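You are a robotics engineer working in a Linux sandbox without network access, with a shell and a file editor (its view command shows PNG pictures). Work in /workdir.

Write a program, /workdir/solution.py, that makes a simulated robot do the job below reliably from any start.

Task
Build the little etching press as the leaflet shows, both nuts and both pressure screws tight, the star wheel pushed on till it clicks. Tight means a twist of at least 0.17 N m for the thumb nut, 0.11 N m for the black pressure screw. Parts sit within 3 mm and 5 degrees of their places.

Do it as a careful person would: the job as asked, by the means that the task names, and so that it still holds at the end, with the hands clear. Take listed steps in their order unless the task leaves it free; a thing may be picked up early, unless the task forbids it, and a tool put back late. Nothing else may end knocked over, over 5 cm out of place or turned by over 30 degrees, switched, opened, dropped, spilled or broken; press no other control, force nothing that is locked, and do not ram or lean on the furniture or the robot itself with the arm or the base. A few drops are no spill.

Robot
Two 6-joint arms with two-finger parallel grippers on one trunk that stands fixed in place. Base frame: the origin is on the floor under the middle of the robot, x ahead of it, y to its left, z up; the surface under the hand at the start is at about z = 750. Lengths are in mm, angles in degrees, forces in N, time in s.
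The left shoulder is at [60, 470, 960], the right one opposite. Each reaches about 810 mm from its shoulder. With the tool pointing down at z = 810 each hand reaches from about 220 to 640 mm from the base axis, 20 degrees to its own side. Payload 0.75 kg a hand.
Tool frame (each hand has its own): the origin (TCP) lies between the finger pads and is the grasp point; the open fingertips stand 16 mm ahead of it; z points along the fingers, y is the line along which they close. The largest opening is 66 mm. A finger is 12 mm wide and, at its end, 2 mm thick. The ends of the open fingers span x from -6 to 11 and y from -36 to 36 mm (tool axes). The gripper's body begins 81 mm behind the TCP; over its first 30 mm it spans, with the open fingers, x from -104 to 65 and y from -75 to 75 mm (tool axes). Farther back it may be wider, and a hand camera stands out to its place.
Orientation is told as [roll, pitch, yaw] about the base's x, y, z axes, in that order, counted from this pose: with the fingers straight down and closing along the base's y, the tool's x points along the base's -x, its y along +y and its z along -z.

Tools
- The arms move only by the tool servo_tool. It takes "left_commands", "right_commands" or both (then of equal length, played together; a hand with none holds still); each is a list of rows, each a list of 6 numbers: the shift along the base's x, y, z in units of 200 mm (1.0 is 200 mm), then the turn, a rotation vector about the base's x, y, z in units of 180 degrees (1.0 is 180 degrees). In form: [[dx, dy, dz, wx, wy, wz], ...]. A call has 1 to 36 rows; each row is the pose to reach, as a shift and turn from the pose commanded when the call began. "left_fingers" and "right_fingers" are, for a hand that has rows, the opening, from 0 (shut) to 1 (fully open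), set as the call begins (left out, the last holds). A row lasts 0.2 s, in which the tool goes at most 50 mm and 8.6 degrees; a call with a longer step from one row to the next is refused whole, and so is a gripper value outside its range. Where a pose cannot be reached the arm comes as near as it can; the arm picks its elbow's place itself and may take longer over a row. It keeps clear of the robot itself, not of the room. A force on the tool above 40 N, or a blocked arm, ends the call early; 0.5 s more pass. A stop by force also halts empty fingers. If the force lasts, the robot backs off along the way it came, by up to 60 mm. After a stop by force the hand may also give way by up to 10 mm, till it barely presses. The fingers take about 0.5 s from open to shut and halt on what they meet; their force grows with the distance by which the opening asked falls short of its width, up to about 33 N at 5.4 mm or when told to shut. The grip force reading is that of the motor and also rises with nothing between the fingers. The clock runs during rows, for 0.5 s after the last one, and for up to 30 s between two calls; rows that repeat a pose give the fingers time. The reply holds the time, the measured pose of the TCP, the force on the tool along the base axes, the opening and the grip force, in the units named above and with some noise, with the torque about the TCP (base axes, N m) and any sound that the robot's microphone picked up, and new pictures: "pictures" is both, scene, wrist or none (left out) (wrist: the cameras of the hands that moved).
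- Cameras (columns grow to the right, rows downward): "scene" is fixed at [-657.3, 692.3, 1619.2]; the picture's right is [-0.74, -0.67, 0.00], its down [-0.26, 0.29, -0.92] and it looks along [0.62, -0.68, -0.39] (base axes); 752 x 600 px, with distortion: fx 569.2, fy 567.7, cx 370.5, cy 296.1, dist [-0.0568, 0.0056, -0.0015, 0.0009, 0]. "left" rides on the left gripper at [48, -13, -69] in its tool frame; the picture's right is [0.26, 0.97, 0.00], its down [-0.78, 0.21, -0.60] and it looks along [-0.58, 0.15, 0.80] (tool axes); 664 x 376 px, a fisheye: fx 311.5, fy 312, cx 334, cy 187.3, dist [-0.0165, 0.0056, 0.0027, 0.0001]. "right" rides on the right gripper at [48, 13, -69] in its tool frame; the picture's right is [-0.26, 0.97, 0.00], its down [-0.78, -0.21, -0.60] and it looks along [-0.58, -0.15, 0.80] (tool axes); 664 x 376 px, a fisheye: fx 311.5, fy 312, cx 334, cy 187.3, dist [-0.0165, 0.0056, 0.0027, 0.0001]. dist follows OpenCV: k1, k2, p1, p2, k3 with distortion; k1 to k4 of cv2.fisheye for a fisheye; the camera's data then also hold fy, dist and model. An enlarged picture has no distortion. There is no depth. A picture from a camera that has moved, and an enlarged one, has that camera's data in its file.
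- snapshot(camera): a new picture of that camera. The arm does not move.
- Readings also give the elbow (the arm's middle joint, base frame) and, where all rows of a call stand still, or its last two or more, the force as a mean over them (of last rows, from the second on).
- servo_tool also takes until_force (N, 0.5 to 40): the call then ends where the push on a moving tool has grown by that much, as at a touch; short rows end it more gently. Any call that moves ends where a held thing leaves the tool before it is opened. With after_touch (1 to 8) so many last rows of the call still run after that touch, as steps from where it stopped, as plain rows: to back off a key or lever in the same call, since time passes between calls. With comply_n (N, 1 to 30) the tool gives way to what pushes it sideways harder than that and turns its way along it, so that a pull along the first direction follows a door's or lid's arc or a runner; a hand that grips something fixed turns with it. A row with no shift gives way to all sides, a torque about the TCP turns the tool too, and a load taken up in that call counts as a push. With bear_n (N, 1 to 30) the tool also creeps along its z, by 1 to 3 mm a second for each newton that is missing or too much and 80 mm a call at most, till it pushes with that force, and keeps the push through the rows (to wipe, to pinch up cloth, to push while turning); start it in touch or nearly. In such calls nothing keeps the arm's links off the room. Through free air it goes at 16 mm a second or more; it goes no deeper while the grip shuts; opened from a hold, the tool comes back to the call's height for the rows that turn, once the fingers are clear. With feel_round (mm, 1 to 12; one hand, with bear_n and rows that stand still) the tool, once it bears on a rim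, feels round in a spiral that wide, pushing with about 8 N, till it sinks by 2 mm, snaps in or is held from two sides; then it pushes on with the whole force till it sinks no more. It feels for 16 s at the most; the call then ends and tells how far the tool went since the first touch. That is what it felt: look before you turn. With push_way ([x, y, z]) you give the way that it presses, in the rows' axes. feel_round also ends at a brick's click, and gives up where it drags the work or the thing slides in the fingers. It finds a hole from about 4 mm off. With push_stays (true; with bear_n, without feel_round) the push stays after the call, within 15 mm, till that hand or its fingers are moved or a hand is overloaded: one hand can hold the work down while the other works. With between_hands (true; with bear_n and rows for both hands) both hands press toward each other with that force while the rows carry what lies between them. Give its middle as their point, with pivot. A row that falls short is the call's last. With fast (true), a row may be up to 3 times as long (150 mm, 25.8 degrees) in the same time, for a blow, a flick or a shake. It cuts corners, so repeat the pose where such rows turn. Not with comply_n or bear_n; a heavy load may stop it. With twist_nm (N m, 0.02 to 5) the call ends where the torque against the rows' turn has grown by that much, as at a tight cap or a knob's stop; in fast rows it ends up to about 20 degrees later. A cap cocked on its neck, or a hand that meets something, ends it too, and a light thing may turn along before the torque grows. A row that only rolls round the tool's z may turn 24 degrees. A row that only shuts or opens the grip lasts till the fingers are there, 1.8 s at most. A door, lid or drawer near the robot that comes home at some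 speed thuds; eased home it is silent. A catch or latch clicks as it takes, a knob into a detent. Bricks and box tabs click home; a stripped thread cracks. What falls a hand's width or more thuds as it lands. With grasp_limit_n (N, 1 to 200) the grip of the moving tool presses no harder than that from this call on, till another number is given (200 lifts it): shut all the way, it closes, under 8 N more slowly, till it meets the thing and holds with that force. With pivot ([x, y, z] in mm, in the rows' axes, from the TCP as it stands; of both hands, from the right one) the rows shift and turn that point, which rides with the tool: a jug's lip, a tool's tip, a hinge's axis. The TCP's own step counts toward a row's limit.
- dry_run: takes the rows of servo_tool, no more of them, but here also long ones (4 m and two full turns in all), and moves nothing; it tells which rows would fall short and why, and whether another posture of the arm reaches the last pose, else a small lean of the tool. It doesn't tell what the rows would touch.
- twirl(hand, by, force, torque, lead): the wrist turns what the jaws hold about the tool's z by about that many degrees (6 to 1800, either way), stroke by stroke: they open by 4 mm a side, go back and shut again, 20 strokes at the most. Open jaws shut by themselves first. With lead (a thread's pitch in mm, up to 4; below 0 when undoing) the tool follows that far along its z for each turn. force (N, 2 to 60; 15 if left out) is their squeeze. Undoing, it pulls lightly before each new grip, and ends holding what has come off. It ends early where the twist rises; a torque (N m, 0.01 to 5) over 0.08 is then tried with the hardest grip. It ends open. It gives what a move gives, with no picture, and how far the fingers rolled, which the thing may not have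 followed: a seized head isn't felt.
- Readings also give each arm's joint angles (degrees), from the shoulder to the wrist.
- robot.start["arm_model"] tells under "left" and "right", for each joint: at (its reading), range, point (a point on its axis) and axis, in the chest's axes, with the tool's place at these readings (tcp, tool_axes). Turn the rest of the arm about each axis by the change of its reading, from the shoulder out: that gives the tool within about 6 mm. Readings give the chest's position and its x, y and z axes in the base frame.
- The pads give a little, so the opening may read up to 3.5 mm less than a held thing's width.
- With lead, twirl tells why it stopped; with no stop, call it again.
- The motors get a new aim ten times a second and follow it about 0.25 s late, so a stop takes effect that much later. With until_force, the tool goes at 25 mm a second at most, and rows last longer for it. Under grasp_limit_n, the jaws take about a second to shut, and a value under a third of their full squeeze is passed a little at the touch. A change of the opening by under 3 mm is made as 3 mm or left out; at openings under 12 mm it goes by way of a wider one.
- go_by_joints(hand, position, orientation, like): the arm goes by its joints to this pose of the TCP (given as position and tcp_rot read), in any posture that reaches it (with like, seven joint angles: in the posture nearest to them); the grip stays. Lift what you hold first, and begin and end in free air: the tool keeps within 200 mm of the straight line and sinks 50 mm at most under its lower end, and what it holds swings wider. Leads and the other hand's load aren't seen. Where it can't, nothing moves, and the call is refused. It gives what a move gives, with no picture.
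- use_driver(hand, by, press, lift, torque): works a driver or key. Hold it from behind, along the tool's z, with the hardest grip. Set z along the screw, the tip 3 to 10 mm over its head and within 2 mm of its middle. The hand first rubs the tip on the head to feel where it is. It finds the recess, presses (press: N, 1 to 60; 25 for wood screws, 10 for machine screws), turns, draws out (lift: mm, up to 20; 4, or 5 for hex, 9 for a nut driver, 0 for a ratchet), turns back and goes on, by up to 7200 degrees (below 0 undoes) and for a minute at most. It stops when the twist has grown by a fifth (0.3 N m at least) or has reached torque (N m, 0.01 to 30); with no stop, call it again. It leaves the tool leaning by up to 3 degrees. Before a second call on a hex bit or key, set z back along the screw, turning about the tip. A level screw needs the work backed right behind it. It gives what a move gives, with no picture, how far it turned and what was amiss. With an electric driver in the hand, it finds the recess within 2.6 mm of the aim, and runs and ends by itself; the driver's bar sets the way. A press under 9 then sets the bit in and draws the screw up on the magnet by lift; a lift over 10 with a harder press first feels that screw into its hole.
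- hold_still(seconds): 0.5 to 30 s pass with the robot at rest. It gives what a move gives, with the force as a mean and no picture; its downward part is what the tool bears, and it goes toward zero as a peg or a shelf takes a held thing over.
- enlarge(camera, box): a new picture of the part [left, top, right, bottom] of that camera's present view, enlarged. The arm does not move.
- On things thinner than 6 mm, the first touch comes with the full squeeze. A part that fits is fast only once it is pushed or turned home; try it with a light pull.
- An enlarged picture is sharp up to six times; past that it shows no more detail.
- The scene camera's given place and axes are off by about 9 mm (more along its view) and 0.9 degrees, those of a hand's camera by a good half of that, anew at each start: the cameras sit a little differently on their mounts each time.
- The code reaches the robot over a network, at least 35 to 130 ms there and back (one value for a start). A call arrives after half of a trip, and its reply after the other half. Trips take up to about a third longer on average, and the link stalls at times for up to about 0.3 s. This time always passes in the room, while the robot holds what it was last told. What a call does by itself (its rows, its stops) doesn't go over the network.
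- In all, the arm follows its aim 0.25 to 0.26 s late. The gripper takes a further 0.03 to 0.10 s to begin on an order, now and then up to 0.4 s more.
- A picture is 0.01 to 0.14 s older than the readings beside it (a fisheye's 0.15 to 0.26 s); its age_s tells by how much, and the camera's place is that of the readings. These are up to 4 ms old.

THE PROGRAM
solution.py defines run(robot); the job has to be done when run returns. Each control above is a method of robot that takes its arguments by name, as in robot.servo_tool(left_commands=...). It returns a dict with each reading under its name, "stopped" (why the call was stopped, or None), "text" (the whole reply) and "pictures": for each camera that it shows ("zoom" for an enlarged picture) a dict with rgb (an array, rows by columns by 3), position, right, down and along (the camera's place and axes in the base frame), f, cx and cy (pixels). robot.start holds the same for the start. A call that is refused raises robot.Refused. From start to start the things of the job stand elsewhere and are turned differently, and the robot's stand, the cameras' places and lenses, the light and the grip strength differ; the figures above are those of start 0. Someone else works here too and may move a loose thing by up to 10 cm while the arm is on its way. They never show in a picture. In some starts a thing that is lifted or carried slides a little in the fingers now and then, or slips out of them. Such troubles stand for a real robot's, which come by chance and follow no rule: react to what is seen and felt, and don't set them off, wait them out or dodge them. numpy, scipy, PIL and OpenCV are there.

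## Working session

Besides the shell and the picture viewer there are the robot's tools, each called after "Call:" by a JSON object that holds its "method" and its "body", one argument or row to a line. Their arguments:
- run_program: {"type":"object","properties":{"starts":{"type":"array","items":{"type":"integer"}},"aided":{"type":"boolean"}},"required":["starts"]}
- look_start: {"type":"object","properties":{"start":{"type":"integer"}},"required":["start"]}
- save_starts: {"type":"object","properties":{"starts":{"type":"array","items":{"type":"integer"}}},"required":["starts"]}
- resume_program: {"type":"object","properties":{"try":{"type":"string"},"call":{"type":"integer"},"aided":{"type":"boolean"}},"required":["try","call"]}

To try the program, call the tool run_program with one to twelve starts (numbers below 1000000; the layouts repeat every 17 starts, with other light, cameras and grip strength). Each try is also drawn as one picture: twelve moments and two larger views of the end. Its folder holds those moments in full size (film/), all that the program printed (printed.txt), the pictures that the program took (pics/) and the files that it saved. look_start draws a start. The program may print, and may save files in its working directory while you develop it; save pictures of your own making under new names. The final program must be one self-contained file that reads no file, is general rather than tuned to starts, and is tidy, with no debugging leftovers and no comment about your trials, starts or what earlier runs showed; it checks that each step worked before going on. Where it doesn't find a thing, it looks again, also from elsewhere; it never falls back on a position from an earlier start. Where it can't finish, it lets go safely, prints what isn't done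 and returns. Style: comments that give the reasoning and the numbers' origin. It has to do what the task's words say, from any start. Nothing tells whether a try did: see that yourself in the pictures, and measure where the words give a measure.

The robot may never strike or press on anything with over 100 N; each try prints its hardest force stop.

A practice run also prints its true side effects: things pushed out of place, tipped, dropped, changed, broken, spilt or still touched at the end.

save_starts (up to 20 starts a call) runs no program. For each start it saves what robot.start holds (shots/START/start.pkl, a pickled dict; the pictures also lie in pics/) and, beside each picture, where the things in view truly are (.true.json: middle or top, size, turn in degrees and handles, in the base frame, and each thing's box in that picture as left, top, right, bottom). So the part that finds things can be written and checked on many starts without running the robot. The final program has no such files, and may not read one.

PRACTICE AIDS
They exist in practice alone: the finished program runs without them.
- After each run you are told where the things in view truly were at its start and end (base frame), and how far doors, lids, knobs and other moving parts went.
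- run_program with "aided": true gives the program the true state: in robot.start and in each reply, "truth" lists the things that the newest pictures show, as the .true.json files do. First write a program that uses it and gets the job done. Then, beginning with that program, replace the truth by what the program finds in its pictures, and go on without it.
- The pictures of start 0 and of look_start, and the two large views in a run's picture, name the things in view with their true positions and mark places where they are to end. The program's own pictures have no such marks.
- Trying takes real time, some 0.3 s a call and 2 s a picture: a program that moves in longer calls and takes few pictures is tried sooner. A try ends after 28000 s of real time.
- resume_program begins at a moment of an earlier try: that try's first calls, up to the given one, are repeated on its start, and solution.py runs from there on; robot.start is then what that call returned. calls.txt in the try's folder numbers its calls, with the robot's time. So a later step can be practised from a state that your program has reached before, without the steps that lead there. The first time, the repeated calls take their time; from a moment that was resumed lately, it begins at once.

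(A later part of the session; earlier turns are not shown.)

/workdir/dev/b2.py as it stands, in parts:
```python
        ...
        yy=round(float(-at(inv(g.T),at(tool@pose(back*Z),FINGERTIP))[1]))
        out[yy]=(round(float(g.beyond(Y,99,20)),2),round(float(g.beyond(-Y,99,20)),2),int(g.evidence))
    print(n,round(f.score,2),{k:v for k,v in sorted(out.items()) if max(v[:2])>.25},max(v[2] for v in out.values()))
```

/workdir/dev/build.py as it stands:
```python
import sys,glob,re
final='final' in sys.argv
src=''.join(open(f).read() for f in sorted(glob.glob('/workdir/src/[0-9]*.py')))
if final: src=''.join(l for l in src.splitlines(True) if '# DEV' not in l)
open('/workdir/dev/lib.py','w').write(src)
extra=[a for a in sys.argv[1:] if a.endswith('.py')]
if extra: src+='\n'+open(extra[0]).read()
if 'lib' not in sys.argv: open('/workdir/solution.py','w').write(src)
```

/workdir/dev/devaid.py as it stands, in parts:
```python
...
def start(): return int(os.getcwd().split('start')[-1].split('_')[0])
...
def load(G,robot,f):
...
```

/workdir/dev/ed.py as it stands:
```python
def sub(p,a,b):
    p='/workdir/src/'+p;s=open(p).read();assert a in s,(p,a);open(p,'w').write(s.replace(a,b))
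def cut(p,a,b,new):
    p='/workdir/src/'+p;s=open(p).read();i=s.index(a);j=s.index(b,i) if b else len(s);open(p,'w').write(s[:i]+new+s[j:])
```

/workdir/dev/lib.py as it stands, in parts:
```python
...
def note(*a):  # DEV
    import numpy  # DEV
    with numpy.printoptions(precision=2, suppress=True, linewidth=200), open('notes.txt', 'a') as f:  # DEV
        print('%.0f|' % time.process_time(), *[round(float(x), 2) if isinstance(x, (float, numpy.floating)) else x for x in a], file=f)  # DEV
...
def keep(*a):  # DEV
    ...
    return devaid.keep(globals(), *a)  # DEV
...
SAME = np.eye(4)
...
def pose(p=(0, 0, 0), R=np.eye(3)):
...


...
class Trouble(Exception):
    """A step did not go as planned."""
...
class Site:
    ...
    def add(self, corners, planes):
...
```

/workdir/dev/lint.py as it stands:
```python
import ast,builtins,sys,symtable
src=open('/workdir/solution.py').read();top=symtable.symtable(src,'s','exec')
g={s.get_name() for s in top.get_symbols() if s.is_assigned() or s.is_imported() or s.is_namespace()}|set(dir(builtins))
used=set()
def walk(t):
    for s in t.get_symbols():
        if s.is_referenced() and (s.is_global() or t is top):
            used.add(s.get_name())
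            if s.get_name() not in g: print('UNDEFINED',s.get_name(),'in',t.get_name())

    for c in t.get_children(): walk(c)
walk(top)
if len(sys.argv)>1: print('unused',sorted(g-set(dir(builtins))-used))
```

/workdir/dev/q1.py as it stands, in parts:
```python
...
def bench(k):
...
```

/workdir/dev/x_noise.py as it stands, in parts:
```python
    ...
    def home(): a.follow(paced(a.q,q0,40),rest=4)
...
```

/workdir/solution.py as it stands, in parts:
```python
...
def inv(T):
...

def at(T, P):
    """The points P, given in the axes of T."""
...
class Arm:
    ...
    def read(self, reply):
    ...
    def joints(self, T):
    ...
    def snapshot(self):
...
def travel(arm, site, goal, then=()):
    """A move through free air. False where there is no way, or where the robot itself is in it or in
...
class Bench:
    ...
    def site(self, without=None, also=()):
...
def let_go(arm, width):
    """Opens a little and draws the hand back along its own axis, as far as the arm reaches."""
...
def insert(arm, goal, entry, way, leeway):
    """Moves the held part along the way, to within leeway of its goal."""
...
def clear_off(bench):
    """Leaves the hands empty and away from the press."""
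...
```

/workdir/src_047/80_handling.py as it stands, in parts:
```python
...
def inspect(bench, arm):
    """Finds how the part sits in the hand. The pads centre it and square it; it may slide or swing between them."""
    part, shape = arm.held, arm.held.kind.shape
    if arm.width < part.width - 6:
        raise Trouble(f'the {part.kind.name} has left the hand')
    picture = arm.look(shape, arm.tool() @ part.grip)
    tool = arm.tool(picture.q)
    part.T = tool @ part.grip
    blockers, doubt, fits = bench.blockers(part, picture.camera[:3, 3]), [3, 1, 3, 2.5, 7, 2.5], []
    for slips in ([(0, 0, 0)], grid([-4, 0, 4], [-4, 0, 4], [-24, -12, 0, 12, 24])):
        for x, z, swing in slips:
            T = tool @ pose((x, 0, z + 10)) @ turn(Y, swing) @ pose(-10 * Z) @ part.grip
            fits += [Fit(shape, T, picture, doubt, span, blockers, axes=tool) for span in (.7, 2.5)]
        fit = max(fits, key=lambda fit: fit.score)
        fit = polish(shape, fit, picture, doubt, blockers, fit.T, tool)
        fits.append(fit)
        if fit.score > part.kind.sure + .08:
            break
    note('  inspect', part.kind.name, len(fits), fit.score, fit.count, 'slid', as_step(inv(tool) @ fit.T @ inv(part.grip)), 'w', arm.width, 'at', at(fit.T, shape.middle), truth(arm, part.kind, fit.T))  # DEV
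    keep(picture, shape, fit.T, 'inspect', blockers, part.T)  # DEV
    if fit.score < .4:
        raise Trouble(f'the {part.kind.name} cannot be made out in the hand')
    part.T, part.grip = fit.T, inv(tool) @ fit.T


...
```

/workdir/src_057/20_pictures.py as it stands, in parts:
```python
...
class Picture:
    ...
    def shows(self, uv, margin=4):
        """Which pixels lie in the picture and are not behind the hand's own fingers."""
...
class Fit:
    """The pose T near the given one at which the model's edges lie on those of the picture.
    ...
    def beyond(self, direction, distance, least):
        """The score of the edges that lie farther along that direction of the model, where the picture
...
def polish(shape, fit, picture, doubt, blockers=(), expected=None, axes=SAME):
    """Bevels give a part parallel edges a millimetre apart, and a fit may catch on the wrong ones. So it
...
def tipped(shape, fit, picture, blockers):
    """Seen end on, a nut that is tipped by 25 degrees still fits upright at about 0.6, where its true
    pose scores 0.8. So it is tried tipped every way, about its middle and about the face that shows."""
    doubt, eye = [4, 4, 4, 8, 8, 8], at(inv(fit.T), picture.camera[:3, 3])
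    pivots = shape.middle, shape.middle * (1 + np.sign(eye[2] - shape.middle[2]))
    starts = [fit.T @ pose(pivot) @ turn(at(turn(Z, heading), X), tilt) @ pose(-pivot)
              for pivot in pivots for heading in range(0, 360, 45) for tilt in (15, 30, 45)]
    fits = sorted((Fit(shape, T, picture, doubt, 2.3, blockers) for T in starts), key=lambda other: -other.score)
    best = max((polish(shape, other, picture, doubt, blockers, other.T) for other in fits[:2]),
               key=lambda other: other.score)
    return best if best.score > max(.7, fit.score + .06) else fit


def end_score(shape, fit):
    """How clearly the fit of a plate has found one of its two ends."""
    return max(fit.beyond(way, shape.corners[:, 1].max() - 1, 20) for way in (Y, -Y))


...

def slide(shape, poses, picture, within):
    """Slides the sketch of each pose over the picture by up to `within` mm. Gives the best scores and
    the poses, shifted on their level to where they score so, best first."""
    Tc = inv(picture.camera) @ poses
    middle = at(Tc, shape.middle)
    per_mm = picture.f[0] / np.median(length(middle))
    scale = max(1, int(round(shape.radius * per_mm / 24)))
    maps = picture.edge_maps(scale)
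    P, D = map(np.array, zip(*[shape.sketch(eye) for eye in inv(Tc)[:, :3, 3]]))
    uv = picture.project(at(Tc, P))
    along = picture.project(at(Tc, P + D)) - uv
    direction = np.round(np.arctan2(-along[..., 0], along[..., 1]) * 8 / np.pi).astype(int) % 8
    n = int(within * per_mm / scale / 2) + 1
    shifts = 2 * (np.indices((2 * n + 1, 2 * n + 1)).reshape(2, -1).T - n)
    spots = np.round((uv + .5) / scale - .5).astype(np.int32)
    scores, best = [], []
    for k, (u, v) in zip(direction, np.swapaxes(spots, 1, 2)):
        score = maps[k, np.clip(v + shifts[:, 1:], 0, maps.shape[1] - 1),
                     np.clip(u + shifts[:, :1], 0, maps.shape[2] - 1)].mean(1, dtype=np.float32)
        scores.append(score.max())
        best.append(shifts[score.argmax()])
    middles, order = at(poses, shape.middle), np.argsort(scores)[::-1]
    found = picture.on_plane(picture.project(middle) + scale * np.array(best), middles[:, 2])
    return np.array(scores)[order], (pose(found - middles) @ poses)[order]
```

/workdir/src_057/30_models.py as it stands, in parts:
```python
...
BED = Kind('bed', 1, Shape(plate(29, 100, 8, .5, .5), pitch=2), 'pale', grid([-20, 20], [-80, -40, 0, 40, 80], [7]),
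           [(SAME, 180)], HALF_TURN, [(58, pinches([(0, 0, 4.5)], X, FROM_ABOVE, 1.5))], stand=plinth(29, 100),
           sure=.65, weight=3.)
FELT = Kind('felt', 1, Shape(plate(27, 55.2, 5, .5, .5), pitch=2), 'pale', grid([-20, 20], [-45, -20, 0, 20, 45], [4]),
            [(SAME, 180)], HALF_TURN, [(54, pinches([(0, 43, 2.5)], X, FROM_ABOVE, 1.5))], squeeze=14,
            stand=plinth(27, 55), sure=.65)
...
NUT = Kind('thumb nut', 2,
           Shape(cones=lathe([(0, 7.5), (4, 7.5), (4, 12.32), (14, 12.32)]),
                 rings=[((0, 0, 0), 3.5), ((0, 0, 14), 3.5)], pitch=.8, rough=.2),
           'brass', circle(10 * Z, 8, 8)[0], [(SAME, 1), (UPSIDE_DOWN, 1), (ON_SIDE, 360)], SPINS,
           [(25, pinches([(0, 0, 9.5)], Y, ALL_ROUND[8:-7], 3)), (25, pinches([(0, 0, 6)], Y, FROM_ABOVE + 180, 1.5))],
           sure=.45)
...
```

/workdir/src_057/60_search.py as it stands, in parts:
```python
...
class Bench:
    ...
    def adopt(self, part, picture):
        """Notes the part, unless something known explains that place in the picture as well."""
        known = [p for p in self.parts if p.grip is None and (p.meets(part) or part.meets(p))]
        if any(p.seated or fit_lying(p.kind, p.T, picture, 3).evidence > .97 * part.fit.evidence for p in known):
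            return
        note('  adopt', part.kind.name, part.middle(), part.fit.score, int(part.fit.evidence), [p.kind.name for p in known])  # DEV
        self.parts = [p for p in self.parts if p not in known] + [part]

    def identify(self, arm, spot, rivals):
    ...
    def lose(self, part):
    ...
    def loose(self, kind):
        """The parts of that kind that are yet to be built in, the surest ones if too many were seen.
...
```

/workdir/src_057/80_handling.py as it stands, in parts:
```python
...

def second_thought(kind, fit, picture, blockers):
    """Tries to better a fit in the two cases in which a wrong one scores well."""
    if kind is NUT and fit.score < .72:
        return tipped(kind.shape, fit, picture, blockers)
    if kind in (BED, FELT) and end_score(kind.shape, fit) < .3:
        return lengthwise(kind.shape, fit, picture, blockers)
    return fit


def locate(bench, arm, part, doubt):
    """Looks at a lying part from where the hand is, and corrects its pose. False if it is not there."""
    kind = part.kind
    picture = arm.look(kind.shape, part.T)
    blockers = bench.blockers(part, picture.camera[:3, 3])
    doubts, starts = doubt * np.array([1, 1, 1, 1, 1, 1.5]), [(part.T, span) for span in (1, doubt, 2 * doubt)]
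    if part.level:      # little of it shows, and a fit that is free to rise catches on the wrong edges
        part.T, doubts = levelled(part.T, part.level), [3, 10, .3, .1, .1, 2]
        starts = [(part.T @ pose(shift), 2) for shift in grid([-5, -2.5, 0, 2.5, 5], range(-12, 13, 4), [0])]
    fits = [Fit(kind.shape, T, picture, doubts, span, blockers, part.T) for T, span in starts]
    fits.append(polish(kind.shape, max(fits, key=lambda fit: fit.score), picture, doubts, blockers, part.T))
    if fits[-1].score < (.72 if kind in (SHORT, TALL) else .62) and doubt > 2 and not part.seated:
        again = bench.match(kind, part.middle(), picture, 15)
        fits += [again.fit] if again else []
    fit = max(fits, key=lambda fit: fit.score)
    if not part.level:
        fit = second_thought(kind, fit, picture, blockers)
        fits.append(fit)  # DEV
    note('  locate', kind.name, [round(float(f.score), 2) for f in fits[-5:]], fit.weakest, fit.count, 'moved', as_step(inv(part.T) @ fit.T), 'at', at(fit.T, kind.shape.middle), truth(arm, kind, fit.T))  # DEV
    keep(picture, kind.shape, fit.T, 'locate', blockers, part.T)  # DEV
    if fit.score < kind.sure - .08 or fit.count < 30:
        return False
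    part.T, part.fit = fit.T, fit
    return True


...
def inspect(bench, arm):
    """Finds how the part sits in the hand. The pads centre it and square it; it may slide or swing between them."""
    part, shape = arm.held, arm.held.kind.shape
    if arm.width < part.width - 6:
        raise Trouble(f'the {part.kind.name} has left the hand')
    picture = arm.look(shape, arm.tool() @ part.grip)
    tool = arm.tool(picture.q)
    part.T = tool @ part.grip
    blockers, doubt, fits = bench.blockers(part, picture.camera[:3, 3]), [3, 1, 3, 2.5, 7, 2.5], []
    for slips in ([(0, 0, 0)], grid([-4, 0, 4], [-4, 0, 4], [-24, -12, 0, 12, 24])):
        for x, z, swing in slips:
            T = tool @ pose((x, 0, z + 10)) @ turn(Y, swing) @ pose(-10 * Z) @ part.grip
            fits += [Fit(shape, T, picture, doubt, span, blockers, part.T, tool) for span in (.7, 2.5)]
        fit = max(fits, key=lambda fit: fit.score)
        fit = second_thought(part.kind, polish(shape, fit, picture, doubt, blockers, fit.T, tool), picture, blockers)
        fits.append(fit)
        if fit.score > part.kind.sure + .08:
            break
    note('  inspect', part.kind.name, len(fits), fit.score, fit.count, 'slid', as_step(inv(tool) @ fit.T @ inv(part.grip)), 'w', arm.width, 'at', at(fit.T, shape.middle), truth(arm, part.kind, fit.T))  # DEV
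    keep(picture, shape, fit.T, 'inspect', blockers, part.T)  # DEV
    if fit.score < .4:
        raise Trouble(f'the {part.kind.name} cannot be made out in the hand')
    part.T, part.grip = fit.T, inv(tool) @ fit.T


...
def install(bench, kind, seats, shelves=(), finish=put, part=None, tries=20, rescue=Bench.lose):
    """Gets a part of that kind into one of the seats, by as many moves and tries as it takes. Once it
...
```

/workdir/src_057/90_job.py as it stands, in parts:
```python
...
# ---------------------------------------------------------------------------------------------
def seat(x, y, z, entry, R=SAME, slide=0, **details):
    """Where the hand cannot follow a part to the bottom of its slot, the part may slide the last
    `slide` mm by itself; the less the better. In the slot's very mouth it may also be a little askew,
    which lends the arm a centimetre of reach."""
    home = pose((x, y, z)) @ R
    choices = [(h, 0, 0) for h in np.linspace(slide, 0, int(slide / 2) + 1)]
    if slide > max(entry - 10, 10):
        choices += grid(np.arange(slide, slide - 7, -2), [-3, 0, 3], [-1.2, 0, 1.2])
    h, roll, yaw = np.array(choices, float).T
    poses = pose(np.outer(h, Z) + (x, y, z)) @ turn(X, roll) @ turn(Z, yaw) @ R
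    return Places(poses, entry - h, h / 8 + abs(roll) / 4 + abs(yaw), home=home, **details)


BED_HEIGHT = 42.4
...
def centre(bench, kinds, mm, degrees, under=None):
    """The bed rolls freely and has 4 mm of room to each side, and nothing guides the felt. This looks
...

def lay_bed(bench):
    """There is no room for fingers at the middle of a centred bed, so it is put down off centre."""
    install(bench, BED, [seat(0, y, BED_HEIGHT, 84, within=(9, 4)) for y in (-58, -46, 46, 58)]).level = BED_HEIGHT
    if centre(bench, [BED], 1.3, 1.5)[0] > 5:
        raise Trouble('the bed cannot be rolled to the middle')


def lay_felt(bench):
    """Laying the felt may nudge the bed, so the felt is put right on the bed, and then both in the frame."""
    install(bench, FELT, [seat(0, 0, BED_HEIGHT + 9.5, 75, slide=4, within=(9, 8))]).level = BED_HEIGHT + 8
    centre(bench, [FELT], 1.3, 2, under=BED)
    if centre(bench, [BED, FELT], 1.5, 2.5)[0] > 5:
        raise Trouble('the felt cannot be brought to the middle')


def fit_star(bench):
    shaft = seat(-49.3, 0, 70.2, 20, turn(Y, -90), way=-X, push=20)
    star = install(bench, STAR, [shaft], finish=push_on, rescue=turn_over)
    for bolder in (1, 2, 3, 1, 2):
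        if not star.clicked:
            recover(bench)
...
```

```bash
cd /workdir/dev; cat > /tmp/e.py <<'E'
from ed import *
sub('20_pictures.py','''    pose scores 0.8. So it is tried tipped every way, about its middle and about the face that shows."""
''','''    pose scores 0.8. So it is tried tipped every way, about its middle and about the face that shows."""
    if fit.score > .72:
        return fit
''')
cut('20_pictures.py','def end_score(shape, fit):','def slide(shape','''def end_score(shape, fit, depths=(1,)):
    """How clearly the fit of a plate has found one of its two ends: the edges within each depth of it."""
    half = shape.corners[:, 1].max()
    return max(min(fit.beyond(way, half - depth, 20) for depth in depths) for way in (Y, -Y))


def lengthwise(shape, fit, picture, blockers):
    """The long edges of a plate fit wherever it is along them. This seeks the place where an end fits too.
    Any edge behind the plate may pass for its end, so the long edges have to lead up to it."""
    fits = [Fit(shape, fit.T @ pose(y * Y), picture, [3, 10, 2, 1, 1, 1], 3, blockers) for y in range(-48, 49, 4)]
    ended = [other for other in fits if end_score(shape, other, (1, 25)) > .6]
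    return max([fit] + ended, key=lambda other: other.evidence)


''')
cut('80_handling.py','def second_thought(','def locate(','')
sub('80_handling.py','''    if not part.level:
        fit = second_thought(kind, fit, picture, blockers)
        fits.append(fit)  # DEV
''','''    if kind is NUT:
        fit = tipped(kind.shape, fit, picture, blockers)
    if kind in (BED, FELT) and not part.level and end_score(kind.shape, fit) < .3:
        fit = lengthwise(kind.shape, fit, picture, blockers)
    fits.append(fit)  # DEV
''')
sub('80_handling.py','''        fit = second_thought(part.kind, polish(shape, fit, picture, doubt, blockers, fit.T, tool), picture, blockers)
''','''        fit = polish(shape, fit, picture, doubt, blockers, fit.T, tool)
        if part.kind is NUT:
            fit = tipped(shape, fit, picture, blockers)
''')
sub('60_search.py','''        self.parts = [p for p in self.parts if p not in known] + [part]
''','''        part.untouched = part.kind not in self.tumbled      # what has fallen has no stand under it
        self.parts = [p for p in self.parts if p not in known] + [part]
''')
sub('90_job.py','def seat(x, y, z, entry, R=SAME, slide=0, **details):','def seat(x, y, z, entry, R=SAME, slide=0, cost=0, **details):')
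sub('90_job.py','h / 8 + abs(roll) / 4','cost + h / 8 + abs(roll) / 4')
cut('90_job.py','def lay_bed(bench):','def lay_felt(','''def lay_bed(bench):
    """There is no room for fingers at the middle of a centred bed, so it is put down off centre, though
    as little as may be: past a guide roller it tips. If it is not seen to lie level, it is laid anew."""
    seats = [seat(0, y, BED_HEIGHT, 84, cost=abs(y) / 24, within=(9, 4)) for y in (-58, -46, 46, 58)]
    bed = install(bench, BED, seats)
    for _ in range(4):
        bed.level = BED_HEIGHT
        off, _ = centre(bench, [BED], 1.3, 1.5)
        if off < 5:
            return
        if np.isinf(off):
            bed.seated = False
            bench.lose(bed)
            bench.tumbled.add(BED)
            bench.loose(BED)[0].entry = 84      # one end is still between the posts
            bed = install(bench, BED, seats)
    raise Trouble('the bed cannot be rolled to the middle')


''')
E
PYTHONPATH=. python /tmp/e.py; python build.py lib; python lint.py; sed -i 's/round(float(g.beyond(-Y,99,20)),2)/round(float(end_score(BED.shape,g,(1,25))),2)/' b2.py;  PYTHONPATH=.:$PYTHONPATH python b2.py; grep -n "^def plinth" -A6 ../src/30_models.py; grep "SAVED left guide" ../runs/055_start157/notes.txt ../runs/055_start131/notes.txt; grep -n "second_thought" ../src/*.py
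```

```text
476_right 0.89 {4: (0.63, 0.63, 632), 5: (0.63, 0.63, 634)} 634
478_right 0.88 {5: (0.28, 0.28, 539), 6: (0.29, 0.29, 546), 7: (0.29, 0.29, 547)} 547
484_right 0.81 {36: (0.77, 0.24, 369), 37: (0.78, 0.24, 373), 38: (0.8, 0.25, 376), 39: (0.8, 0.25, 384)} 385
488_right 0.78 {9: (0.32, 0.32, 445), 16: (0.33, 0.33, 451), 22: (0.33, 0.33, 447), 23: (0.33, 0.33, 454)} 454
489_right 0.78 {10: (0.33, 0.33, 429), 17: (0.33, 0.33, 443), 24: (0.34, 0.34, 448)} 448
499_right 0.83 {9: (0.82, 0.82, 364), 36: (0.9, 0.53, 367)} 367
168:def plinth(a, b):
169-    return 9, Shape([box(4 - a, a - 4, 4 - b, b - 4, -9, 0)], pitch=20)
170-
171-
172-BALL = np.array([43.3, 0, 9])       # the middle of one of the star wheel's four
173-
174-
../runs/055_start157/notes.txt:92| SAVED left guide roller 6 385 t 559.1 520.5 MB 235
../runs/055_start131/notes.txt:103| SAVED left guide roller 6 363 t 494.4 299.6 MB 227
```

```bash
cd /workdir/dev; cat > x_bed.py <<'E'
def run(robot):
    import sys;sys.path.insert(0,'/workdir/dev');import devaid
    which,y=('157',-88) if robot.start['t']>540 else ('131',80)
    b=devaid.load(globals(),robot,'/workdir/runs/055_start%s/s6.pkl'%which)
    def st(tag):
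        r=robot.snapshot(camera='scene');T=r.get('truth') or []
        T=T.get('things',T) if isinstance(T,dict) else T
        note('WATCH',tag,[(x['name'][:14],x['centre'],x.get('tilt')) for x in T if any(k in x['name'] for k in ('bed','felt','guide','lower'))])
    G=globals();real=G['install'];n=[0]
    def ins(bench,kind,seats,*a,**k):
        n[0]+=1
        if n[0]==1:
            def bad(bench,arm,places,goal,entry):
                part=arm.held;goal=pose((0,y-at(inv(bench.frame),goal[:3,3])[1],0))@goal
                travel(arm,bench.site(part),arm.joints(pose((entry+14)*Z)@goal@inv(part.grip)))
                insert(arm,goal,entry,Z,4);let_go(arm,58)
                part.T,part.entry,part.seated=pose((0,np.sign(y)*58-y,0))@goal,entry,True
                return True
            p=real(bench,kind,[s for s in seats if s.home[1,3]*y>0],finish=bad)
        else: p=real(bench,kind,seats,*a,**k)
        st('installed');return p
    G['install']=ins
    lay_bed(b);st('bed');lay_felt(b);st('felt');clear_off(b)
E
python build.py x_bed.py; python lint.py; tail -2 ../solution.py
```

```text
    G['install']=ins
    lay_bed(b);st('bed');lay_felt(b);st('felt');clear_off(b)
```

Call:
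{"method": "resume_program", "body": {
  "try": "055_start157",
  "call": 385,
  "aided": true
}}

```text
start 157: the program crashed; ended at 1517 s after 722 calls; force stops 0; side effects: none; picture: runs/059_start157/film.png
truly, at the start (base frame, mm): short bearing block middle [316.0, -9.0, 766.0], turned 178.0 degrees; tall bearing block middle [307.0, -431.0, 773.0], turned 57.0 degrees; guide roller middle [430.0, 140.0, 775.0], turned -90.0 degrees; short bearing block middle [418.0, 288.0, 756.0], turned 82.0 degrees; tall bearing block middle [404.0, -174.0, 773.0], turned 118.0 degrees; guide roller middle [430.0, 205.0, 775.0], turned -90.0 degrees; lower roller middle [435.0, 50.0, 782.0], turned -90.0 degrees; long-shafted roller middle [435.0, -350.0, 782.0], turned -90.0 degrees; little press bed middle [560.0, 130.0, 773.0], turned -90.0 degrees; felt pad middle [335.0, -150.0, 772.0], turned -90.0 degrees; crosshead middle [450.0, -445.0, 773.0], turned -90.0 degrees; thumb nut middle [383.0, -278.0, 767.0], turned 75.0 degrees; thumb nut middle [306.0, -507.0, 767.0], turned -109.0 degrees; black pressure screw middle [277.0, -574.0, 764.0], turned -144.0 degrees; black pressure screw middle [482.0, -561.0, 766.0], turned -158.0 degrees; little star wheel middle [562.0, -395.0, 778.0], turned -90.0 degrees
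truly, at the end (base frame, mm): short bearing block middle [544.0, -150.0, 782.0], turned -90.0 degrees; tall bearing block middle [307.0, -431.0, 773.0], turned 56.0 degrees; guide roller middle [505.0, -78.0, 799.0], turned 90.0 degrees; short bearing block middle [466.0, -150.0, 782.0], turned 90.0 degrees; tall bearing block middle [404.0, -174.0, 773.0], turned 118.0 degrees; guide roller middle [505.0, -222.0, 799.0], turned -90.0 degrees; lower roller middle [505.0, -150.0, 792.0], turned -90.0 degrees; long-shafted roller middle [430.0, -350.0, 782.0], turned -90.0 degrees; little press bed middle [505.0, -196.0, 811.0], turned 90.0 degrees; felt pad middle [335.0, -150.0, 772.0], turned -90.0 degrees; crosshead middle [450.0, -445.0, 773.0], turned -90.0 degrees; thumb nut middle [383.0, -278.0, 767.0], turned 75.0 degrees; thumb nut middle [306.0, -507.0, 767.0], turned -109.0 degrees; black pressure screw middle [277.0, -574.0, 764.0], turned -144.0 degrees; black pressure screw middle [482.0, -561.0, 766.0], turned -158.0 degrees; little star wheel middle [562.0, -395.0, 778.0], turned -90.0 degrees
Traceback (most recent call last):
  File "solution.py", line 2584, in run
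    lay_bed(b);st('bed');lay_felt(b);st('felt');clear_off(b)
    ~~~~~~~^^^
  File "solution.py", line 2456, in lay_bed
    raise Trouble('the bed cannot be rolled to the middle')
<run_path>.Trouble: the bed cannot be rolled to the middle
```

Call:
{"method": "resume_program", "body": {
  "try": "055_start131",
  "call": 363,
  "aided": true
}}

```text
start 131: the program crashed; ended at 1157 s after 491 calls; force stops 0; side effects: none; picture: runs/060_start131/film.png
truly, at the start (base frame, mm): short bearing block middle [259.0, 266.0, 766.0], turned -32.0 degrees; tall bearing block middle [383.0, -142.0, 773.0], turned -178.0 degrees; guide roller middle [380.0, 390.0, 775.0], turned -90.0 degrees; short bearing block middle [428.0, 503.0, 766.0], turned -149.0 degrees; tall bearing block middle [295.0, -17.0, 773.0], turned -90.0 degrees; guide roller middle [380.0, 455.0, 775.0], turned -90.0 degrees; lower roller middle [385.0, 300.0, 782.0], turned -90.0 degrees; long-shafted roller middle [384.0, -100.0, 782.0], turned -90.0 degrees; little press bed middle [510.0, 380.0, 773.0], turned -90.0 degrees; felt pad middle [285.0, 100.0, 772.0], turned -90.0 degrees; crosshead middle [400.0, -195.0, 773.0], turned -90.0 degrees; thumb nut middle [328.0, -267.0, 767.0], turned 27.0 degrees; thumb nut middle [266.0, -276.0, 767.0], turned -47.0 degrees; black pressure screw middle [273.0, -169.0, 774.0], turned 42.0 degrees; black pressure screw middle [484.0, -282.0, 774.0], turned 42.0 degrees; little star wheel middle [512.0, -145.0, 778.0], turned -90.0 degrees
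truly, at the end (base frame, mm): short bearing block middle [416.0, 100.0, 782.0], turned -90.0 degrees; tall bearing block middle [383.0, -142.0, 773.0], turned -178.0 degrees; guide roller middle [455.0, 28.0, 799.0], turned 90.0 degrees; short bearing block middle [494.0, 99.0, 782.0], turned -90.0 degrees; tall bearing block middle [295.0, -17.0, 773.0], turned -90.0 degrees; guide roller middle [455.0, 172.0, 799.0], turned -90.0 degrees; lower roller middle [455.0, 100.0, 792.0], turned -90.0 degrees; long-shafted roller middle [384.0, -100.0, 782.0], turned -90.0 degrees; little press bed middle [453.0, 221.0, 796.0], turned 90.0 degrees; felt pad middle [285.0, 100.0, 772.0], turned -90.0 degrees; crosshead middle [400.0, -195.0, 773.0], turned -90.0 degrees; thumb nut middle [328.0, -267.0, 767.0], turned 27.0 degrees; thumb nut middle [266.0, -276.0, 767.0], turned -47.0 degrees; black pressure screw middle [271.0, -168.0, 775.0], turned 132.0 degrees; black pressure screw middle [483.0, -282.0, 774.0], turned 131.0 degrees; little star wheel middle [512.0, -145.0, 778.0], turned -90.0 degrees
Traceback (most recent call last):
  File "solution.py", line 2584, in run
    lay_bed(b);st('bed');lay_felt(b);st('felt');clear_off(b)
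    ~~~~~~~^^^
  File "solution.py", line 2456, in lay_bed
    raise Trouble('the bed cannot be rolled to the middle')
<run_path>.Trouble: the bed cannot be rolled to the middle
```

```bash
cd /workdir; grep -v "    in \|track\|  near \|  at \[\|identify" runs/059_start157/notes.txt | cut -c1-215 | awk '/locate bed/{n++; if(n>3&&n%9) next} {print}' | head -90
```

```text
2| plan bed [ 54.84 280.13   7.02] take [0.08  inf] finish [ inf 2.05] direct [inf inf] best [7.31  inf]
2| take left bed lean 16.47 t 559.4
2|   locate bed [0.92, 0.92, 0.92, 0.92, 0.92] 0.9 535 moved [ 0.12  1.69  0.21  0.7  -0.24  0.1 ] at [ 54.95 281.78   7.19] TRUE [ 55 280   8] yaw -90.0 tilt 0
2|      pic 1
2|   locate bed [0.89, 0.89, 0.89, 0.89, 0.89] 0.87 529 moved [-0.18 -0.03  0.5   0.36  0.02 -0.  ] at [ 54.77 281.72   7.69] TRUE [ 55 280   8] yaw -90.0 tilt 0
2|      pic 2
2|   shut 57.6 58.0 32.2 [-0.54  0.12 -0.45 -0.04  0.05 -0.05]
2|   lifted 26.0 [0.63 0.49 3.57]
2|   inspect bed 3 0.83 479 slid [-0.79 -0.44 -0.28  0.12  0.1  -0.04] w 57.6 at [ 53.51 281.9   30.06] TRUE [ 54 279  31] yaw -90.0 tilt 1
2|      pic 3
2| put [inf, inf, 7.2] False [-170.  200.   -5.] lean 14.94
3|   inspect bed 3 0.86 480 slid [-0.16  0.18  0.37  0.12 -0.1   0.22] w 57.6 at [-171.12  197.84   26.84] TRUE [-171  195   28] yaw -90.0 tilt 0
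3|      pic 4
3|   inspect bed 3 0.89 479 slid [ 0.43 -0.1  -0.48  0.02  0.19 -0.06] w 57.6 at [-171.53  199.3     0.3 ] TRUE [-171  197    1] yaw -90.0 tilt 0
3|      pic 5
3|   locate bed [0.92, 0.92, 0.92, 0.92, 0.92] 0.9 523 moved [-1.37 -1.32 -0.72 -0.2  -0.08 -0.02] at [-171.37  198.69   -1.72] TRUE [-171  197   -1] yaw -90.0 tilt 0
3|      pic 6
3| plan bed [-171.37  198.69   -1.72] take [0.   0.03] finish [ inf 2.05] direct [ inf 2.48] best [ inf 2.48]
3| take right bed lean 7.3 t 559.4
3|      pic 7
4|      pic 8
4|   shut 57.6 58.0 33.0 [-3.06 -0.73 -0.48  0.34 -0.44 -0.04]
4|   lifted 26.0 [1.01 1.36 6.24]
5|   inspect bed 94 0.71 423 slid [-2.61 -0.25  0.67  1.72  0.84 -0.21] w 57.6 at [-171.8   199.33   18.69] TRUE [-172  198   19] yaw -90.0 tilt 0
6|      pic 9
6| put [2.5, inf] True [ -0.04 -58.04  42.4 ] lean 8.95
8|   inspect bed 94 0.72 431 slid [-1.71 -0.61 -1.08 -2.5   0.51  0.65] w 57.6 at [ -0.71 -56.58 146.05] TRUE [ -1 -59 146] yaw -90.0 tilt 2
8|      pic 10
8|      pic 11
8| WATCH installed [('guide roller', [505.0, -78.0, 799.0], 90), ('guide roller', [505.0, -222.0, 799.0], 90), ('lower roller', [505.0, -150.0, 792.0], 90), ('little press b', [503.0, -257.0, 799.0], 20), ('felt pad
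8|      pic 12
9|      pic 13
10|      pic 14
11|      pic 15
12|      pic 16
13|      pic 17
13|      pic 18
14|   locate bed [0.28, 0.35, 0.26, 0.41, 0.41] 0.24 723 moved [-0.69  9.12 -0.1  -0.01 -0.   -2.28] at [ -0.48 -49.06  46.3 ] TRUE [  -2 -107   34] yaw -90.0 tilt 20
14|      pic 19
15|      pic 20
16|      pic 21
17|      pic 22
19|      pic 23
19|      pic 24
20|      pic 25
21| TROUBLE the bed cannot be made out
21|      pic 26
22|      pic 27
22|   sight bed -0.78 -63.4 -2.2 805
22|   gauge bed -0.78 -63.4 -2.2
23|      pic 28
24|      pic 29
25|      pic 30
27|      pic 31
27| TROUBLE the bed is not where it was
27|      pic 32
28|   locate bed [0.22, 0.22, 0.27, 0.52, 0.52] 0.22 778 moved [ -0.59 -15.11   0.41   0.04  -0.02   0.64] at [ -2.23 -78.21  46.81] TRUE [  -2 -107   34] yaw -90.0 tilt 20
28|      pic 33
29|      pic 34
30|      pic 35
30|      pic 36
31|      pic 37
32|      pic 38
33|      pic 39
34|      pic 40
35|      pic 41
36|      pic 42
37|      pic 43
37|      pic 44
39|      pic 45
39| TROUBLE the bed cannot be made out
39|      pic 46
41|      pic 47
41|      pic 48
42|      pic 49
43|      pic 50
44|   locate bed [0.35, 0.35, 0.34, 0.48, 0.48] 0.05 715 moved [-1.75 13.9  -0.31 -0.01 -0.02  1.52] at [ -1.87 -49.27  46.09] TRUE [  -2 -107   34] yaw -90.0 tilt 20
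44|      pic 51
44|      pic 52
45|      pic 53
46|      pic 54
47|      pic 55
47|      pic 56
49|      pic 57
49|      pic 58
51|      pic 59
51| TROUBLE the bed cannot be made out
51|      pic 60
53|      pic 61
53|      pic 62
```

```bash
cd /workdir; grep -v "    in \|track\|  near \|  at \[\|identify" runs/060_start131/notes.txt | cut -c1-215 | awk '/locate bed/{n++; if(n>3&&n%20) next} {print}' | head -60
```

```text
1| plan bed [ 55.59 281.35   7.76] take [ 0. inf] finish [1.98  inf] direct [2.03  inf] best [2.03  inf]
1| take left bed lean 12.88 t 494.6
2|   locate bed [0.93, 0.93, 0.93, 0.93, 0.93] 0.92 542 moved [-0.4  -2.06 -1.07  1.52  0.32 -0.06] at [ 55.21 279.14   6.77] TRUE [ 55 280   8] yaw -90.0 tilt 0
2|      pic 1
2|   locate bed [0.92, 0.92, 0.92, 0.92, 0.92] 0.89 535 moved [-0.2   0.46  0.23 -0.2  -0.04 -0.01] at [ 55.01 279.61   7.  ] TRUE [ 55 280   8] yaw -90.0 tilt 0
2|      pic 2
2|   shut 57.4 58.0 32.9 [ 0.56 -0.48  1.6   0.1   0.03  0.04]
2|   lifted 26.0 [ 1.48 -1.28  2.85]
2|   inspect bed 3 0.84 427 slid [ 1.09  0.08 -0.28 -0.09  0.07 -0.17] w 57.4 at [ 53.17 281.2   30.33] TRUE [ 53 281  32] yaw -90.0 tilt 1
2|      pic 3
2| put [2.0, 2.5] True [-0.29 46.19 42.4 ] lean 14.96
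2|   inspect bed 3 0.8 430 slid [-2.09 -0.13 -0.82  0.03  1.06 -0.16] w 57.4 at [ -0.72  46.37 147.01] TRUE [ -1  44 148] yaw 90.0 tilt 1
2|      pic 4
2|      pic 5
3| WATCH installed [('guide roller', [455.0, 28.0, 799.0], 90), ('guide roller', [455.0, 172.0, 799.0], 90), ('lower roller', [455.0, 100.0, 792.0], 90), ('little press b', [453.0, 221.0, 796.0], 18), ('felt pad', [
3|      pic 6
4|   locate bed [0.42, 0.42, 0.41, 0.52, 0.52] 0.12 512 moved [  2.14 -13.25  -0.11   0.01  -0.02   3.05] at [-2.57 70.99 46.29] TRUE [ -2 121  31] yaw 90.0 tilt 18
4|      pic 7
4|      pic 8
5|      pic 9
6|      pic 10
7|      pic 11
7|      pic 12
9|      pic 13
9|      pic 14
11|      pic 15
11|      pic 16
12|      pic 17
12|   sight bed -2.61 50.78 0.42 981
12|   gauge bed -2.61 50.78 0.42
13|      pic 18
13|      pic 19
15|      pic 20
16|      pic 21
16| TROUBLE the bed is not where it was
16|      pic 22
17|      pic 23
17|      pic 24
19|      pic 25
19|      pic 26
21|      pic 27
21|      pic 28
22|      pic 29
23|      pic 30
24|      pic 31
24|      pic 32
25|      pic 33
25|   sight bed -2.27 49.78 0.36 936
25|   gauge bed -2.27 49.78 0.36
26|      pic 34
27|   locate bed [0.27, 0.3, 0.28, 0.44, 0.44] 0.02 751 moved [-0.25 12.16  0.13  0.01 -0.   -1.91] at [-2.53 61.69 46.53] TRUE [ -2 121  31] yaw 90.0 tilt 18
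27|      pic 35
29|      pic 36
30|      pic 37
30| TROUBLE the bed is not where it was
30|      pic 38
31|      pic 39
32|      pic 40
33|      pic 41
33|      pic 42
```

```bash
cd /workdir; for r in 059_start157 060_start131; do echo $r; grep "centred\|TROUBLE\|gauge\|adopt\|take \|WATCH\|seated\|put \[" runs/$r/notes.txt | cut -c1-150 | sed 's/^[0-9]*|//' | uniq -c | tail -42; done; grep "locate bed" runs/059_start157/notes.txt | awk -F'[][]' '{n=split($2,a,", "); if (a[n]>.56) print}' | cut -c1-200 | head -30
```

```text
059_start157
      1  plan bed [ 54.84 280.13   7.02] take [0.08  inf] finish [ inf 2.05] direct [inf inf] best [7.31  inf]
      1  take left bed lean 16.47 t 559.4
      1  put [inf, inf, 7.2] False [-170.  200.   -5.] lean 14.94
      1  plan bed [-171.37  198.69   -1.72] take [0.   0.03] finish [ inf 2.05] direct [ inf 2.48] best [ inf 2.48]
      1  take right bed lean 7.3 t 559.4
      1  put [2.5, inf] True [ -0.04 -58.04  42.4 ] lean 8.95
      1  WATCH installed [('guide roller', [505.0, -78.0, 799.0], 90), ('guide roller', [505.0, -222.0, 799.0], 90), ('lower roller', [505.0, -150.0, 792.0]
      1  TROUBLE the bed cannot be made out
      1    gauge bed -0.78 -63.4 -2.2
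      1  TROUBLE the bed is not where it was
      2  TROUBLE the bed cannot be made out
      1    gauge bed -1.34 -53.5 -1.27
      1  TROUBLE the bed is not where it was
      1    gauge bed -2.21 -62.08 1.35
      1    centred ['bed'] 5 62.12 1.35
      1    gauge bed -2.31 -61.97 1.37
      1  TROUBLE the bed is not where it was
      5  TROUBLE the bed cannot be made out
      1    centred ['bed'] 5 62.01 1.37
      1    gauge bed -1.87 -70.83 2.11
      1  TROUBLE the bed is not where it was
      1  TROUBLE the bed cannot be made out
      1    gauge bed -3.02 -69.41 3.89
      1  TROUBLE the bed is not where it was
      3  TROUBLE the bed cannot be made out
      1    centred ['bed'] 5 69.48 3.89
      6  TROUBLE the bed cannot be made out
      1    centred ['bed'] 5 inf inf
      1    adopt bed [  -2.08 -106.09   34.71] 0.85 1075 []
      1  plan bed [  -2.08 -106.09   34.71] take [ inf 0.42] finish [ inf 2.09] direct [ inf 3.52] best [ inf 3.52]
      1  take right bed lean 2.72 t 1462.9
      1  put [2.7, 2.1, inf, inf] True [ -0.14 -45.89  42.4 ] lean 24.18
      1    seated 1.15 0.19
      1  WATCH installed [('guide roller', [505.0, -78.0, 799.0], 90), ('guide roller', [505.0, -222.0, 799.0], 90), ('lower roller', [505.0, -150.0, 792.
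      1  TROUBLE the bed cannot be rolled to the middle
060_start131
      1    gauge bed -2.27 49.78 0.36
      1  TROUBLE the bed is not where it was
      1    gauge bed -2.8 54.85 -0.56
      1  TROUBLE the bed is not where it was
      2  TROUBLE the bed cannot be made out
      1    gauge bed -2.01 70.95 0.14
      1    centred ['bed'] 5 70.98 0.14
      1    gauge bed -1.86 83.82 0.14
      1  TROUBLE the bed is not where it was
      1    gauge bed -2.9 90.58 0.15
      1  TROUBLE the bed is not where it was
      1    gauge bed -3.11 90.4 0.23
      1  TROUBLE the bed is not where it was
      1    gauge bed -1.37 94.26 -1.93
      1  TROUBLE the bed is not where it was
      1    gauge bed -1.69 86.66 -2.0
      1  TROUBLE the bed is not where it was
      1    gauge bed -3.1 90.08 0.35
      1    centred ['bed'] 5 90.13 0.35
      1    gauge bed -3.05 90.0 0.34
      1  TROUBLE the bed is not where it was
      1    gauge bed -3.13 91.81 0.31
      1  TROUBLE the bed is not where it was
      1    gauge bed -2.48 99.17 0.03
      1  TROUBLE the bed is not where it was
      1    gauge bed -2.09 114.65 0.28
      1  TROUBLE the bed is not where it was
      1    gauge bed -2.58 115.66 -0.58
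      1  TROUBLE the bed is not where it was
      1    gauge bed -3.08 110.3 -0.0
      1    centred ['bed'] 5 110.34 0.0
      1    gauge bed -2.72 110.37 -0.07
      1  TROUBLE the bed is not where it was
      1  TROUBLE the bed cannot be made out
      1    gauge bed -2.07 106.27 -0.52
      1  TROUBLE the bed lies otherwise than was planned for
      1  TROUBLE the bed cannot be made out
      1    gauge bed -2.42 102.82 -0.54
      1  TROUBLE the bed is not where it was
      1    gauge bed -2.5 108.35 0.15
      1    centred ['bed'] 5 108.38 0.15
      1  TROUBLE the bed cannot be rolled to the middle
2|   locate bed [0.92, 0.92, 0.92, 0.92, 0.92] 0.9 535 moved [ 0.12  1.69  0.21  0.7  -0.24  0.1 ] at [ 54.95 281.78   7.19] TRUE [ 55 280   8] yaw -90.0 tilt 0
2|   locate bed [0.89, 0.89, 0.89, 0.89, 0.89] 0.87 529 moved [-0.18 -0.03  0.5   0.36  0.02 -0.  ] at [ 54.77 281.72   7.69] TRUE [ 55 280   8] yaw -90.0 tilt 0
3|   locate bed [0.92, 0.92, 0.92, 0.92, 0.92] 0.9 523 moved [-1.37 -1.32 -0.72 -0.2  -0.08 -0.02] at [-171.37  198.69   -1.72] TRUE [-171  197   -1] yaw -90.0 tilt 0
3|   locate bed [0.84, 0.84, 0.84, 0.84, 0.84] 0.57 522 moved [ 0.44 -0.6   0.6   0.97 -0.06  0.06] at [-170.94  198.02   -1.12] TRUE [-171  197   -1] yaw -90.0 tilt 0
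4|   locate bed [0.68, 0.68, 0.68, 0.68, 0.68] 0.01 478 moved [-0.04 -0.06  0.22  0.1  -0.39  0.01] at [-171.    197.95   -0.9 ] TRUE [-171  197   -1] yaw -90.0 tilt 0
22|   locate bed [0.24, 0.24, 0.24, 0.63, 0.63] 0.29 805 moved [-0.78 -5.4   0.1  -0.01 -0.06 -2.2 ] at [ -0.85 -63.68  46.5 ] TRUE [  -2 -107   34] yaw -90.0 tilt 20
57|   locate bed [0.17, 0.22, 0.24, 0.59, 0.59] 0.28 852 moved [-0.94  9.87  0.05  0.01 -0.03  0.94] at [ -1.55 -53.73  46.45] TRUE [  -2 -107   34] yaw -90.0 tilt 20
68|   locate bed [0.44, 0.44, 0.41, 0.65, 0.65] 0.42 642 moved [-0.68 -8.59 -0.13 -0.01  0.01  2.62] at [ -2.08 -62.11  46.27] TRUE [  -2 -107   34] yaw -90.0 tilt 20
69|   locate bed [0.39, 0.39, 0.39, 0.65, 0.65] 0.42 656 moved [-0.1   0.11  0.01  0.    0.01  0.02] at [ -2.08 -62.13  46.41] TRUE [  -2 -107   34] yaw -90.0 tilt 20
76|   locate bed [0.45, 0.45, 0.4, 0.57, 0.57] 0.1 975 moved [-0.31 -9.2   0.18  0.    0.04 -1.05] at [ -2.21 -71.43  46.58] TRUE [  -2 -107   34] yaw -90.0 tilt 20
145|   locate bed [0.34, 0.34, 0.33, 0.6, 0.6] 0.21 567 moved [ 0.23 -8.87  0.16  0.01 -0.    0.74] at [ -1.79 -70.03  46.56] TRUE [  -2 -107   34] yaw -90.0 tilt 20
150|   locate bed [0.35, 0.35, 0.43, 0.57, 0.57] 0.09 940 moved [-0.8  -4.65 -0.1  -0.02  0.04 -0.49] at [ -2.43 -74.7   46.3 ] TRUE [  -2 -107   34] yaw -90.0 tilt 20
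168|   locate bed [0.37, 0.37, 0.33, 0.59, 0.59] 0.29 766 moved [-1.09  1.46 -0.02  0.03  0.05  1.79] at [ -2.59 -69.33  46.38] TRUE [  -2 -107   34] yaw -90.0 tilt 20
268|   locate bed [0.37, 0.37, 0.38, 0.57, 0.57] 0.31 651 moved [ 1.05  6.91 -0.18 -0.03  0.   -2.48] at [ -2.87 -62.14  46.22] TRUE [  -2 -107   34] yaw -90.0 tilt 20
283|   locate bed [0.92, 0.92, 0.92, 0.92, 0.92] 0.89 528 moved [ 0.07  0.08 -0.61  0.51  0.37 -0.07] at [  -1.98 -105.84   34.15] TRUE [  -2 -107   34] yaw -90.0 tilt 20
283|   locate bed [0.91, 0.91, 0.91, 0.91, 0.91] 0.87 532 moved [0.08 0.26 0.31 0.03 0.23 0.01] at [  -1.89 -105.71   34.53] TRUE [  -2 -107   34] yaw -90.0 tilt 20
286|   locate bed [0.89, 0.89, 0.89, 0.89, 0.89] 0.85 527 moved [-0.03  1.15 -0.51 -0.06  0.18 -0.06] at [ -0.25 -47.14  45.89] TRUE [  0 -46  46] yaw 90.0 tilt 0
```

```bash
cd /workdir/dev; cat > /tmp/e.py <<'E'
from ed import *
cut('90_job.py','def lay_bed(bench):','def lay_felt(','''def lay_bed(bench):
    """There is no room for fingers at the middle of a centred bed, so it is put down off centre, though
    as little as may be: past a guide roller it tips. If it cannot be centred, it is sought and laid anew."""
    seats = [seat(0, y, BED_HEIGHT, 84, cost=abs(y) / 24, within=(9, 4)) for y in (-58, -46, 46, 58)]
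    for _ in range(4):
        bed = install(bench, BED, seats)
        bed.level = BED_HEIGHT
        if centre(bench, [BED], 1.3, 1.5)[0] < 5:
            return
        bed.seated = False
        bench.lose(bed)
        bench.tumbled.add(BED)
        bench.loose(BED)[0].entry = 84      # one end is still between the posts
    raise Trouble('the bed cannot be rolled to the middle')


''')
E
PYTHONPATH=. python /tmp/e.py; python build.py x_bed.py; python lint.py; tail -2 ../solution.py
```

```text
    G['install']=ins
    lay_bed(b);st('bed');lay_felt(b);st('felt');clear_off(b)
```

Call:
{"method": "resume_program", "body": {
  "try": "055_start131",
  "call": 363,
  "aided": true
}}

```text
start 131: the program ran to its end; ended at 979 s after 353 calls; force stops 0; side effects: none; picture: runs/061_start131/film.png
truly, at the start (base frame, mm): short bearing block middle [259.0, 266.0, 766.0], turned -32.0 degrees; tall bearing block middle [383.0, -142.0, 773.0], turned -178.0 degrees; guide roller middle [380.0, 390.0, 775.0], turned -90.0 degrees; short bearing block middle [428.0, 503.0, 766.0], turned -149.0 degrees; tall bearing block middle [295.0, -17.0, 773.0], turned -90.0 degrees; guide roller middle [380.0, 455.0, 775.0], turned -90.0 degrees; lower roller middle [385.0, 300.0, 782.0], turned -90.0 degrees; long-shafted roller middle [384.0, -100.0, 782.0], turned -90.0 degrees; little press bed middle [510.0, 380.0, 773.0], turned -90.0 degrees; felt pad middle [285.0, 100.0, 772.0], turned -90.0 degrees; crosshead middle [400.0, -195.0, 773.0], turned -90.0 degrees; thumb nut middle [328.0, -267.0, 767.0], turned 27.0 degrees; thumb nut middle [266.0, -276.0, 767.0], turned -47.0 degrees; black pressure screw middle [273.0, -169.0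, 774.0], turned 42.0 degrees; black pressure screw middle [484.0, -282.0, 774.0], turned 42.0 degrees; little star wheel middle [512.0, -145.0, 778.0], turned -90.0 degrees
truly, at the end (base frame, mm): tall bearing block middle [383.0, -142.0, 773.0], turned -178.0 degrees; guide roller middle [455.0, 27.0, 799.0], turned 90.0 degrees; short bearing block middle [494.0, 99.0, 782.0], turned -90.0 degrees; tall bearing block middle [295.0, -17.0, 773.0], turned -90.0 degrees; guide roller middle [455.0, 172.0, 799.0], turned -90.0 degrees; lower roller middle [455.0, 99.0, 792.0], turned -90.0 degrees; long-shafted roller middle [384.0, -100.0, 782.0], turned -90.0 degrees; little press bed middle [456.0, 100.0, 811.0], turned -91.0 degrees; felt pad middle [454.0, 100.0, 818.0], turned -90.0 degrees; crosshead middle [400.0, -195.0, 773.0], turned -90.0 degrees; thumb nut middle [328.0, -267.0, 767.0], turned 27.0 degrees; thumb nut middle [266.0, -276.0, 767.0], turned -47.0 degrees; black pressure screw middle [271.0, -168.0, 775.0], turned 132.0 degrees; black pressure screw middle [483.0, -282.0, 774.0], turned 131.0 degrees; little star wheel middle [512.0, -145.0, 778.0], turned -90.0 degrees; blue t-shirt middle [442.0, 891.0, 760.0], its own corners (two of the hem, then the upper outer ends) [[242.0, 1042.0, 752.0], [265.0, 730.0, 752.0], [555.0, 679.0, 754.0], [540.0, 1064.0, 751.0]], the middle of its top edge [550.0, 891.0, 752.0], 56% lying open
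```

Call:
{"method": "resume_program", "body": {
  "try": "055_start157",
  "call": 385,
  "aided": true
}}

```text
start 157: the program ran to its end; ended at 1027 s after 339 calls; force stops 0; side effects: none; picture: runs/062_start157/film.png
truly, at the start (base frame, mm): short bearing block middle [316.0, -9.0, 766.0], turned 178.0 degrees; tall bearing block middle [307.0, -431.0, 773.0], turned 57.0 degrees; guide roller middle [430.0, 140.0, 775.0], turned -90.0 degrees; short bearing block middle [418.0, 288.0, 756.0], turned 82.0 degrees; tall bearing block middle [404.0, -174.0, 773.0], turned 118.0 degrees; guide roller middle [430.0, 205.0, 775.0], turned -90.0 degrees; lower roller middle [435.0, 50.0, 782.0], turned -90.0 degrees; long-shafted roller middle [435.0, -350.0, 782.0], turned -90.0 degrees; little press bed middle [560.0, 130.0, 773.0], turned -90.0 degrees; felt pad middle [335.0, -150.0, 772.0], turned -90.0 degrees; crosshead middle [450.0, -445.0, 773.0], turned -90.0 degrees; thumb nut middle [383.0, -278.0, 767.0], turned 75.0 degrees; thumb nut middle [306.0, -507.0, 767.0], turned -109.0 degrees; black pressure screw middle [277.0, -574.0, 764.0], turned -144.0 degrees; black pressure screw middle [482.0, -561.0, 766.0], turned -158.0 degrees; little star wheel middle [562.0, -395.0, 778.0], turned -90.0 degrees
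truly, at the end (base frame, mm): short bearing block middle [544.0, -150.0, 782.0], turned -90.0 degrees; tall bearing block middle [307.0, -431.0, 773.0], turned 56.0 degrees; guide roller middle [504.0, -78.0, 799.0], turned 90.0 degrees; short bearing block middle [466.0, -150.0, 782.0], turned 90.0 degrees; tall bearing block middle [404.0, -174.0, 773.0], turned 118.0 degrees; guide roller middle [505.0, -222.0, 799.0], turned -90.0 degrees; lower roller middle [505.0, -150.0, 792.0], turned -90.0 degrees; long-shafted roller middle [427.0, -352.0, 783.0], turned -109.0 degrees; little press bed middle [504.0, -149.0, 811.0], turned 90.0 degrees; felt pad middle [504.0, -149.0, 818.0], turned -90.0 degrees; crosshead middle [450.0, -445.0, 773.0], turned -90.0 degrees; thumb nut middle [383.0, -278.0, 767.0], turned 75.0 degrees; thumb nut middle [306.0, -507.0, 767.0], turned -109.0 degrees; black pressure screw middle [277.0, -574.0, 764.0], turned -144.0 degrees; black pressure screw middle [482.0, -561.0, 766.0], turned -158.0 degrees; little star wheel middle [562.0, -395.0, 778.0], turned -90.0 degrees
```

```bash
cd /workdir; cp -r src src_062; cd dev; python build.py final; python lint.py u; cd ..; wc solution.py; grep -c "DEV\|note(\|keep(\|truth\|devaid\|pickle\|open(\|workdir" solution.py; awk 'length>120' solution.py | wc -l; python -c "import ast;ast.parse(open('solution.py').read())"
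```

```text
unused ['run']
  2507  17574 131118 solution.py
0
0
```

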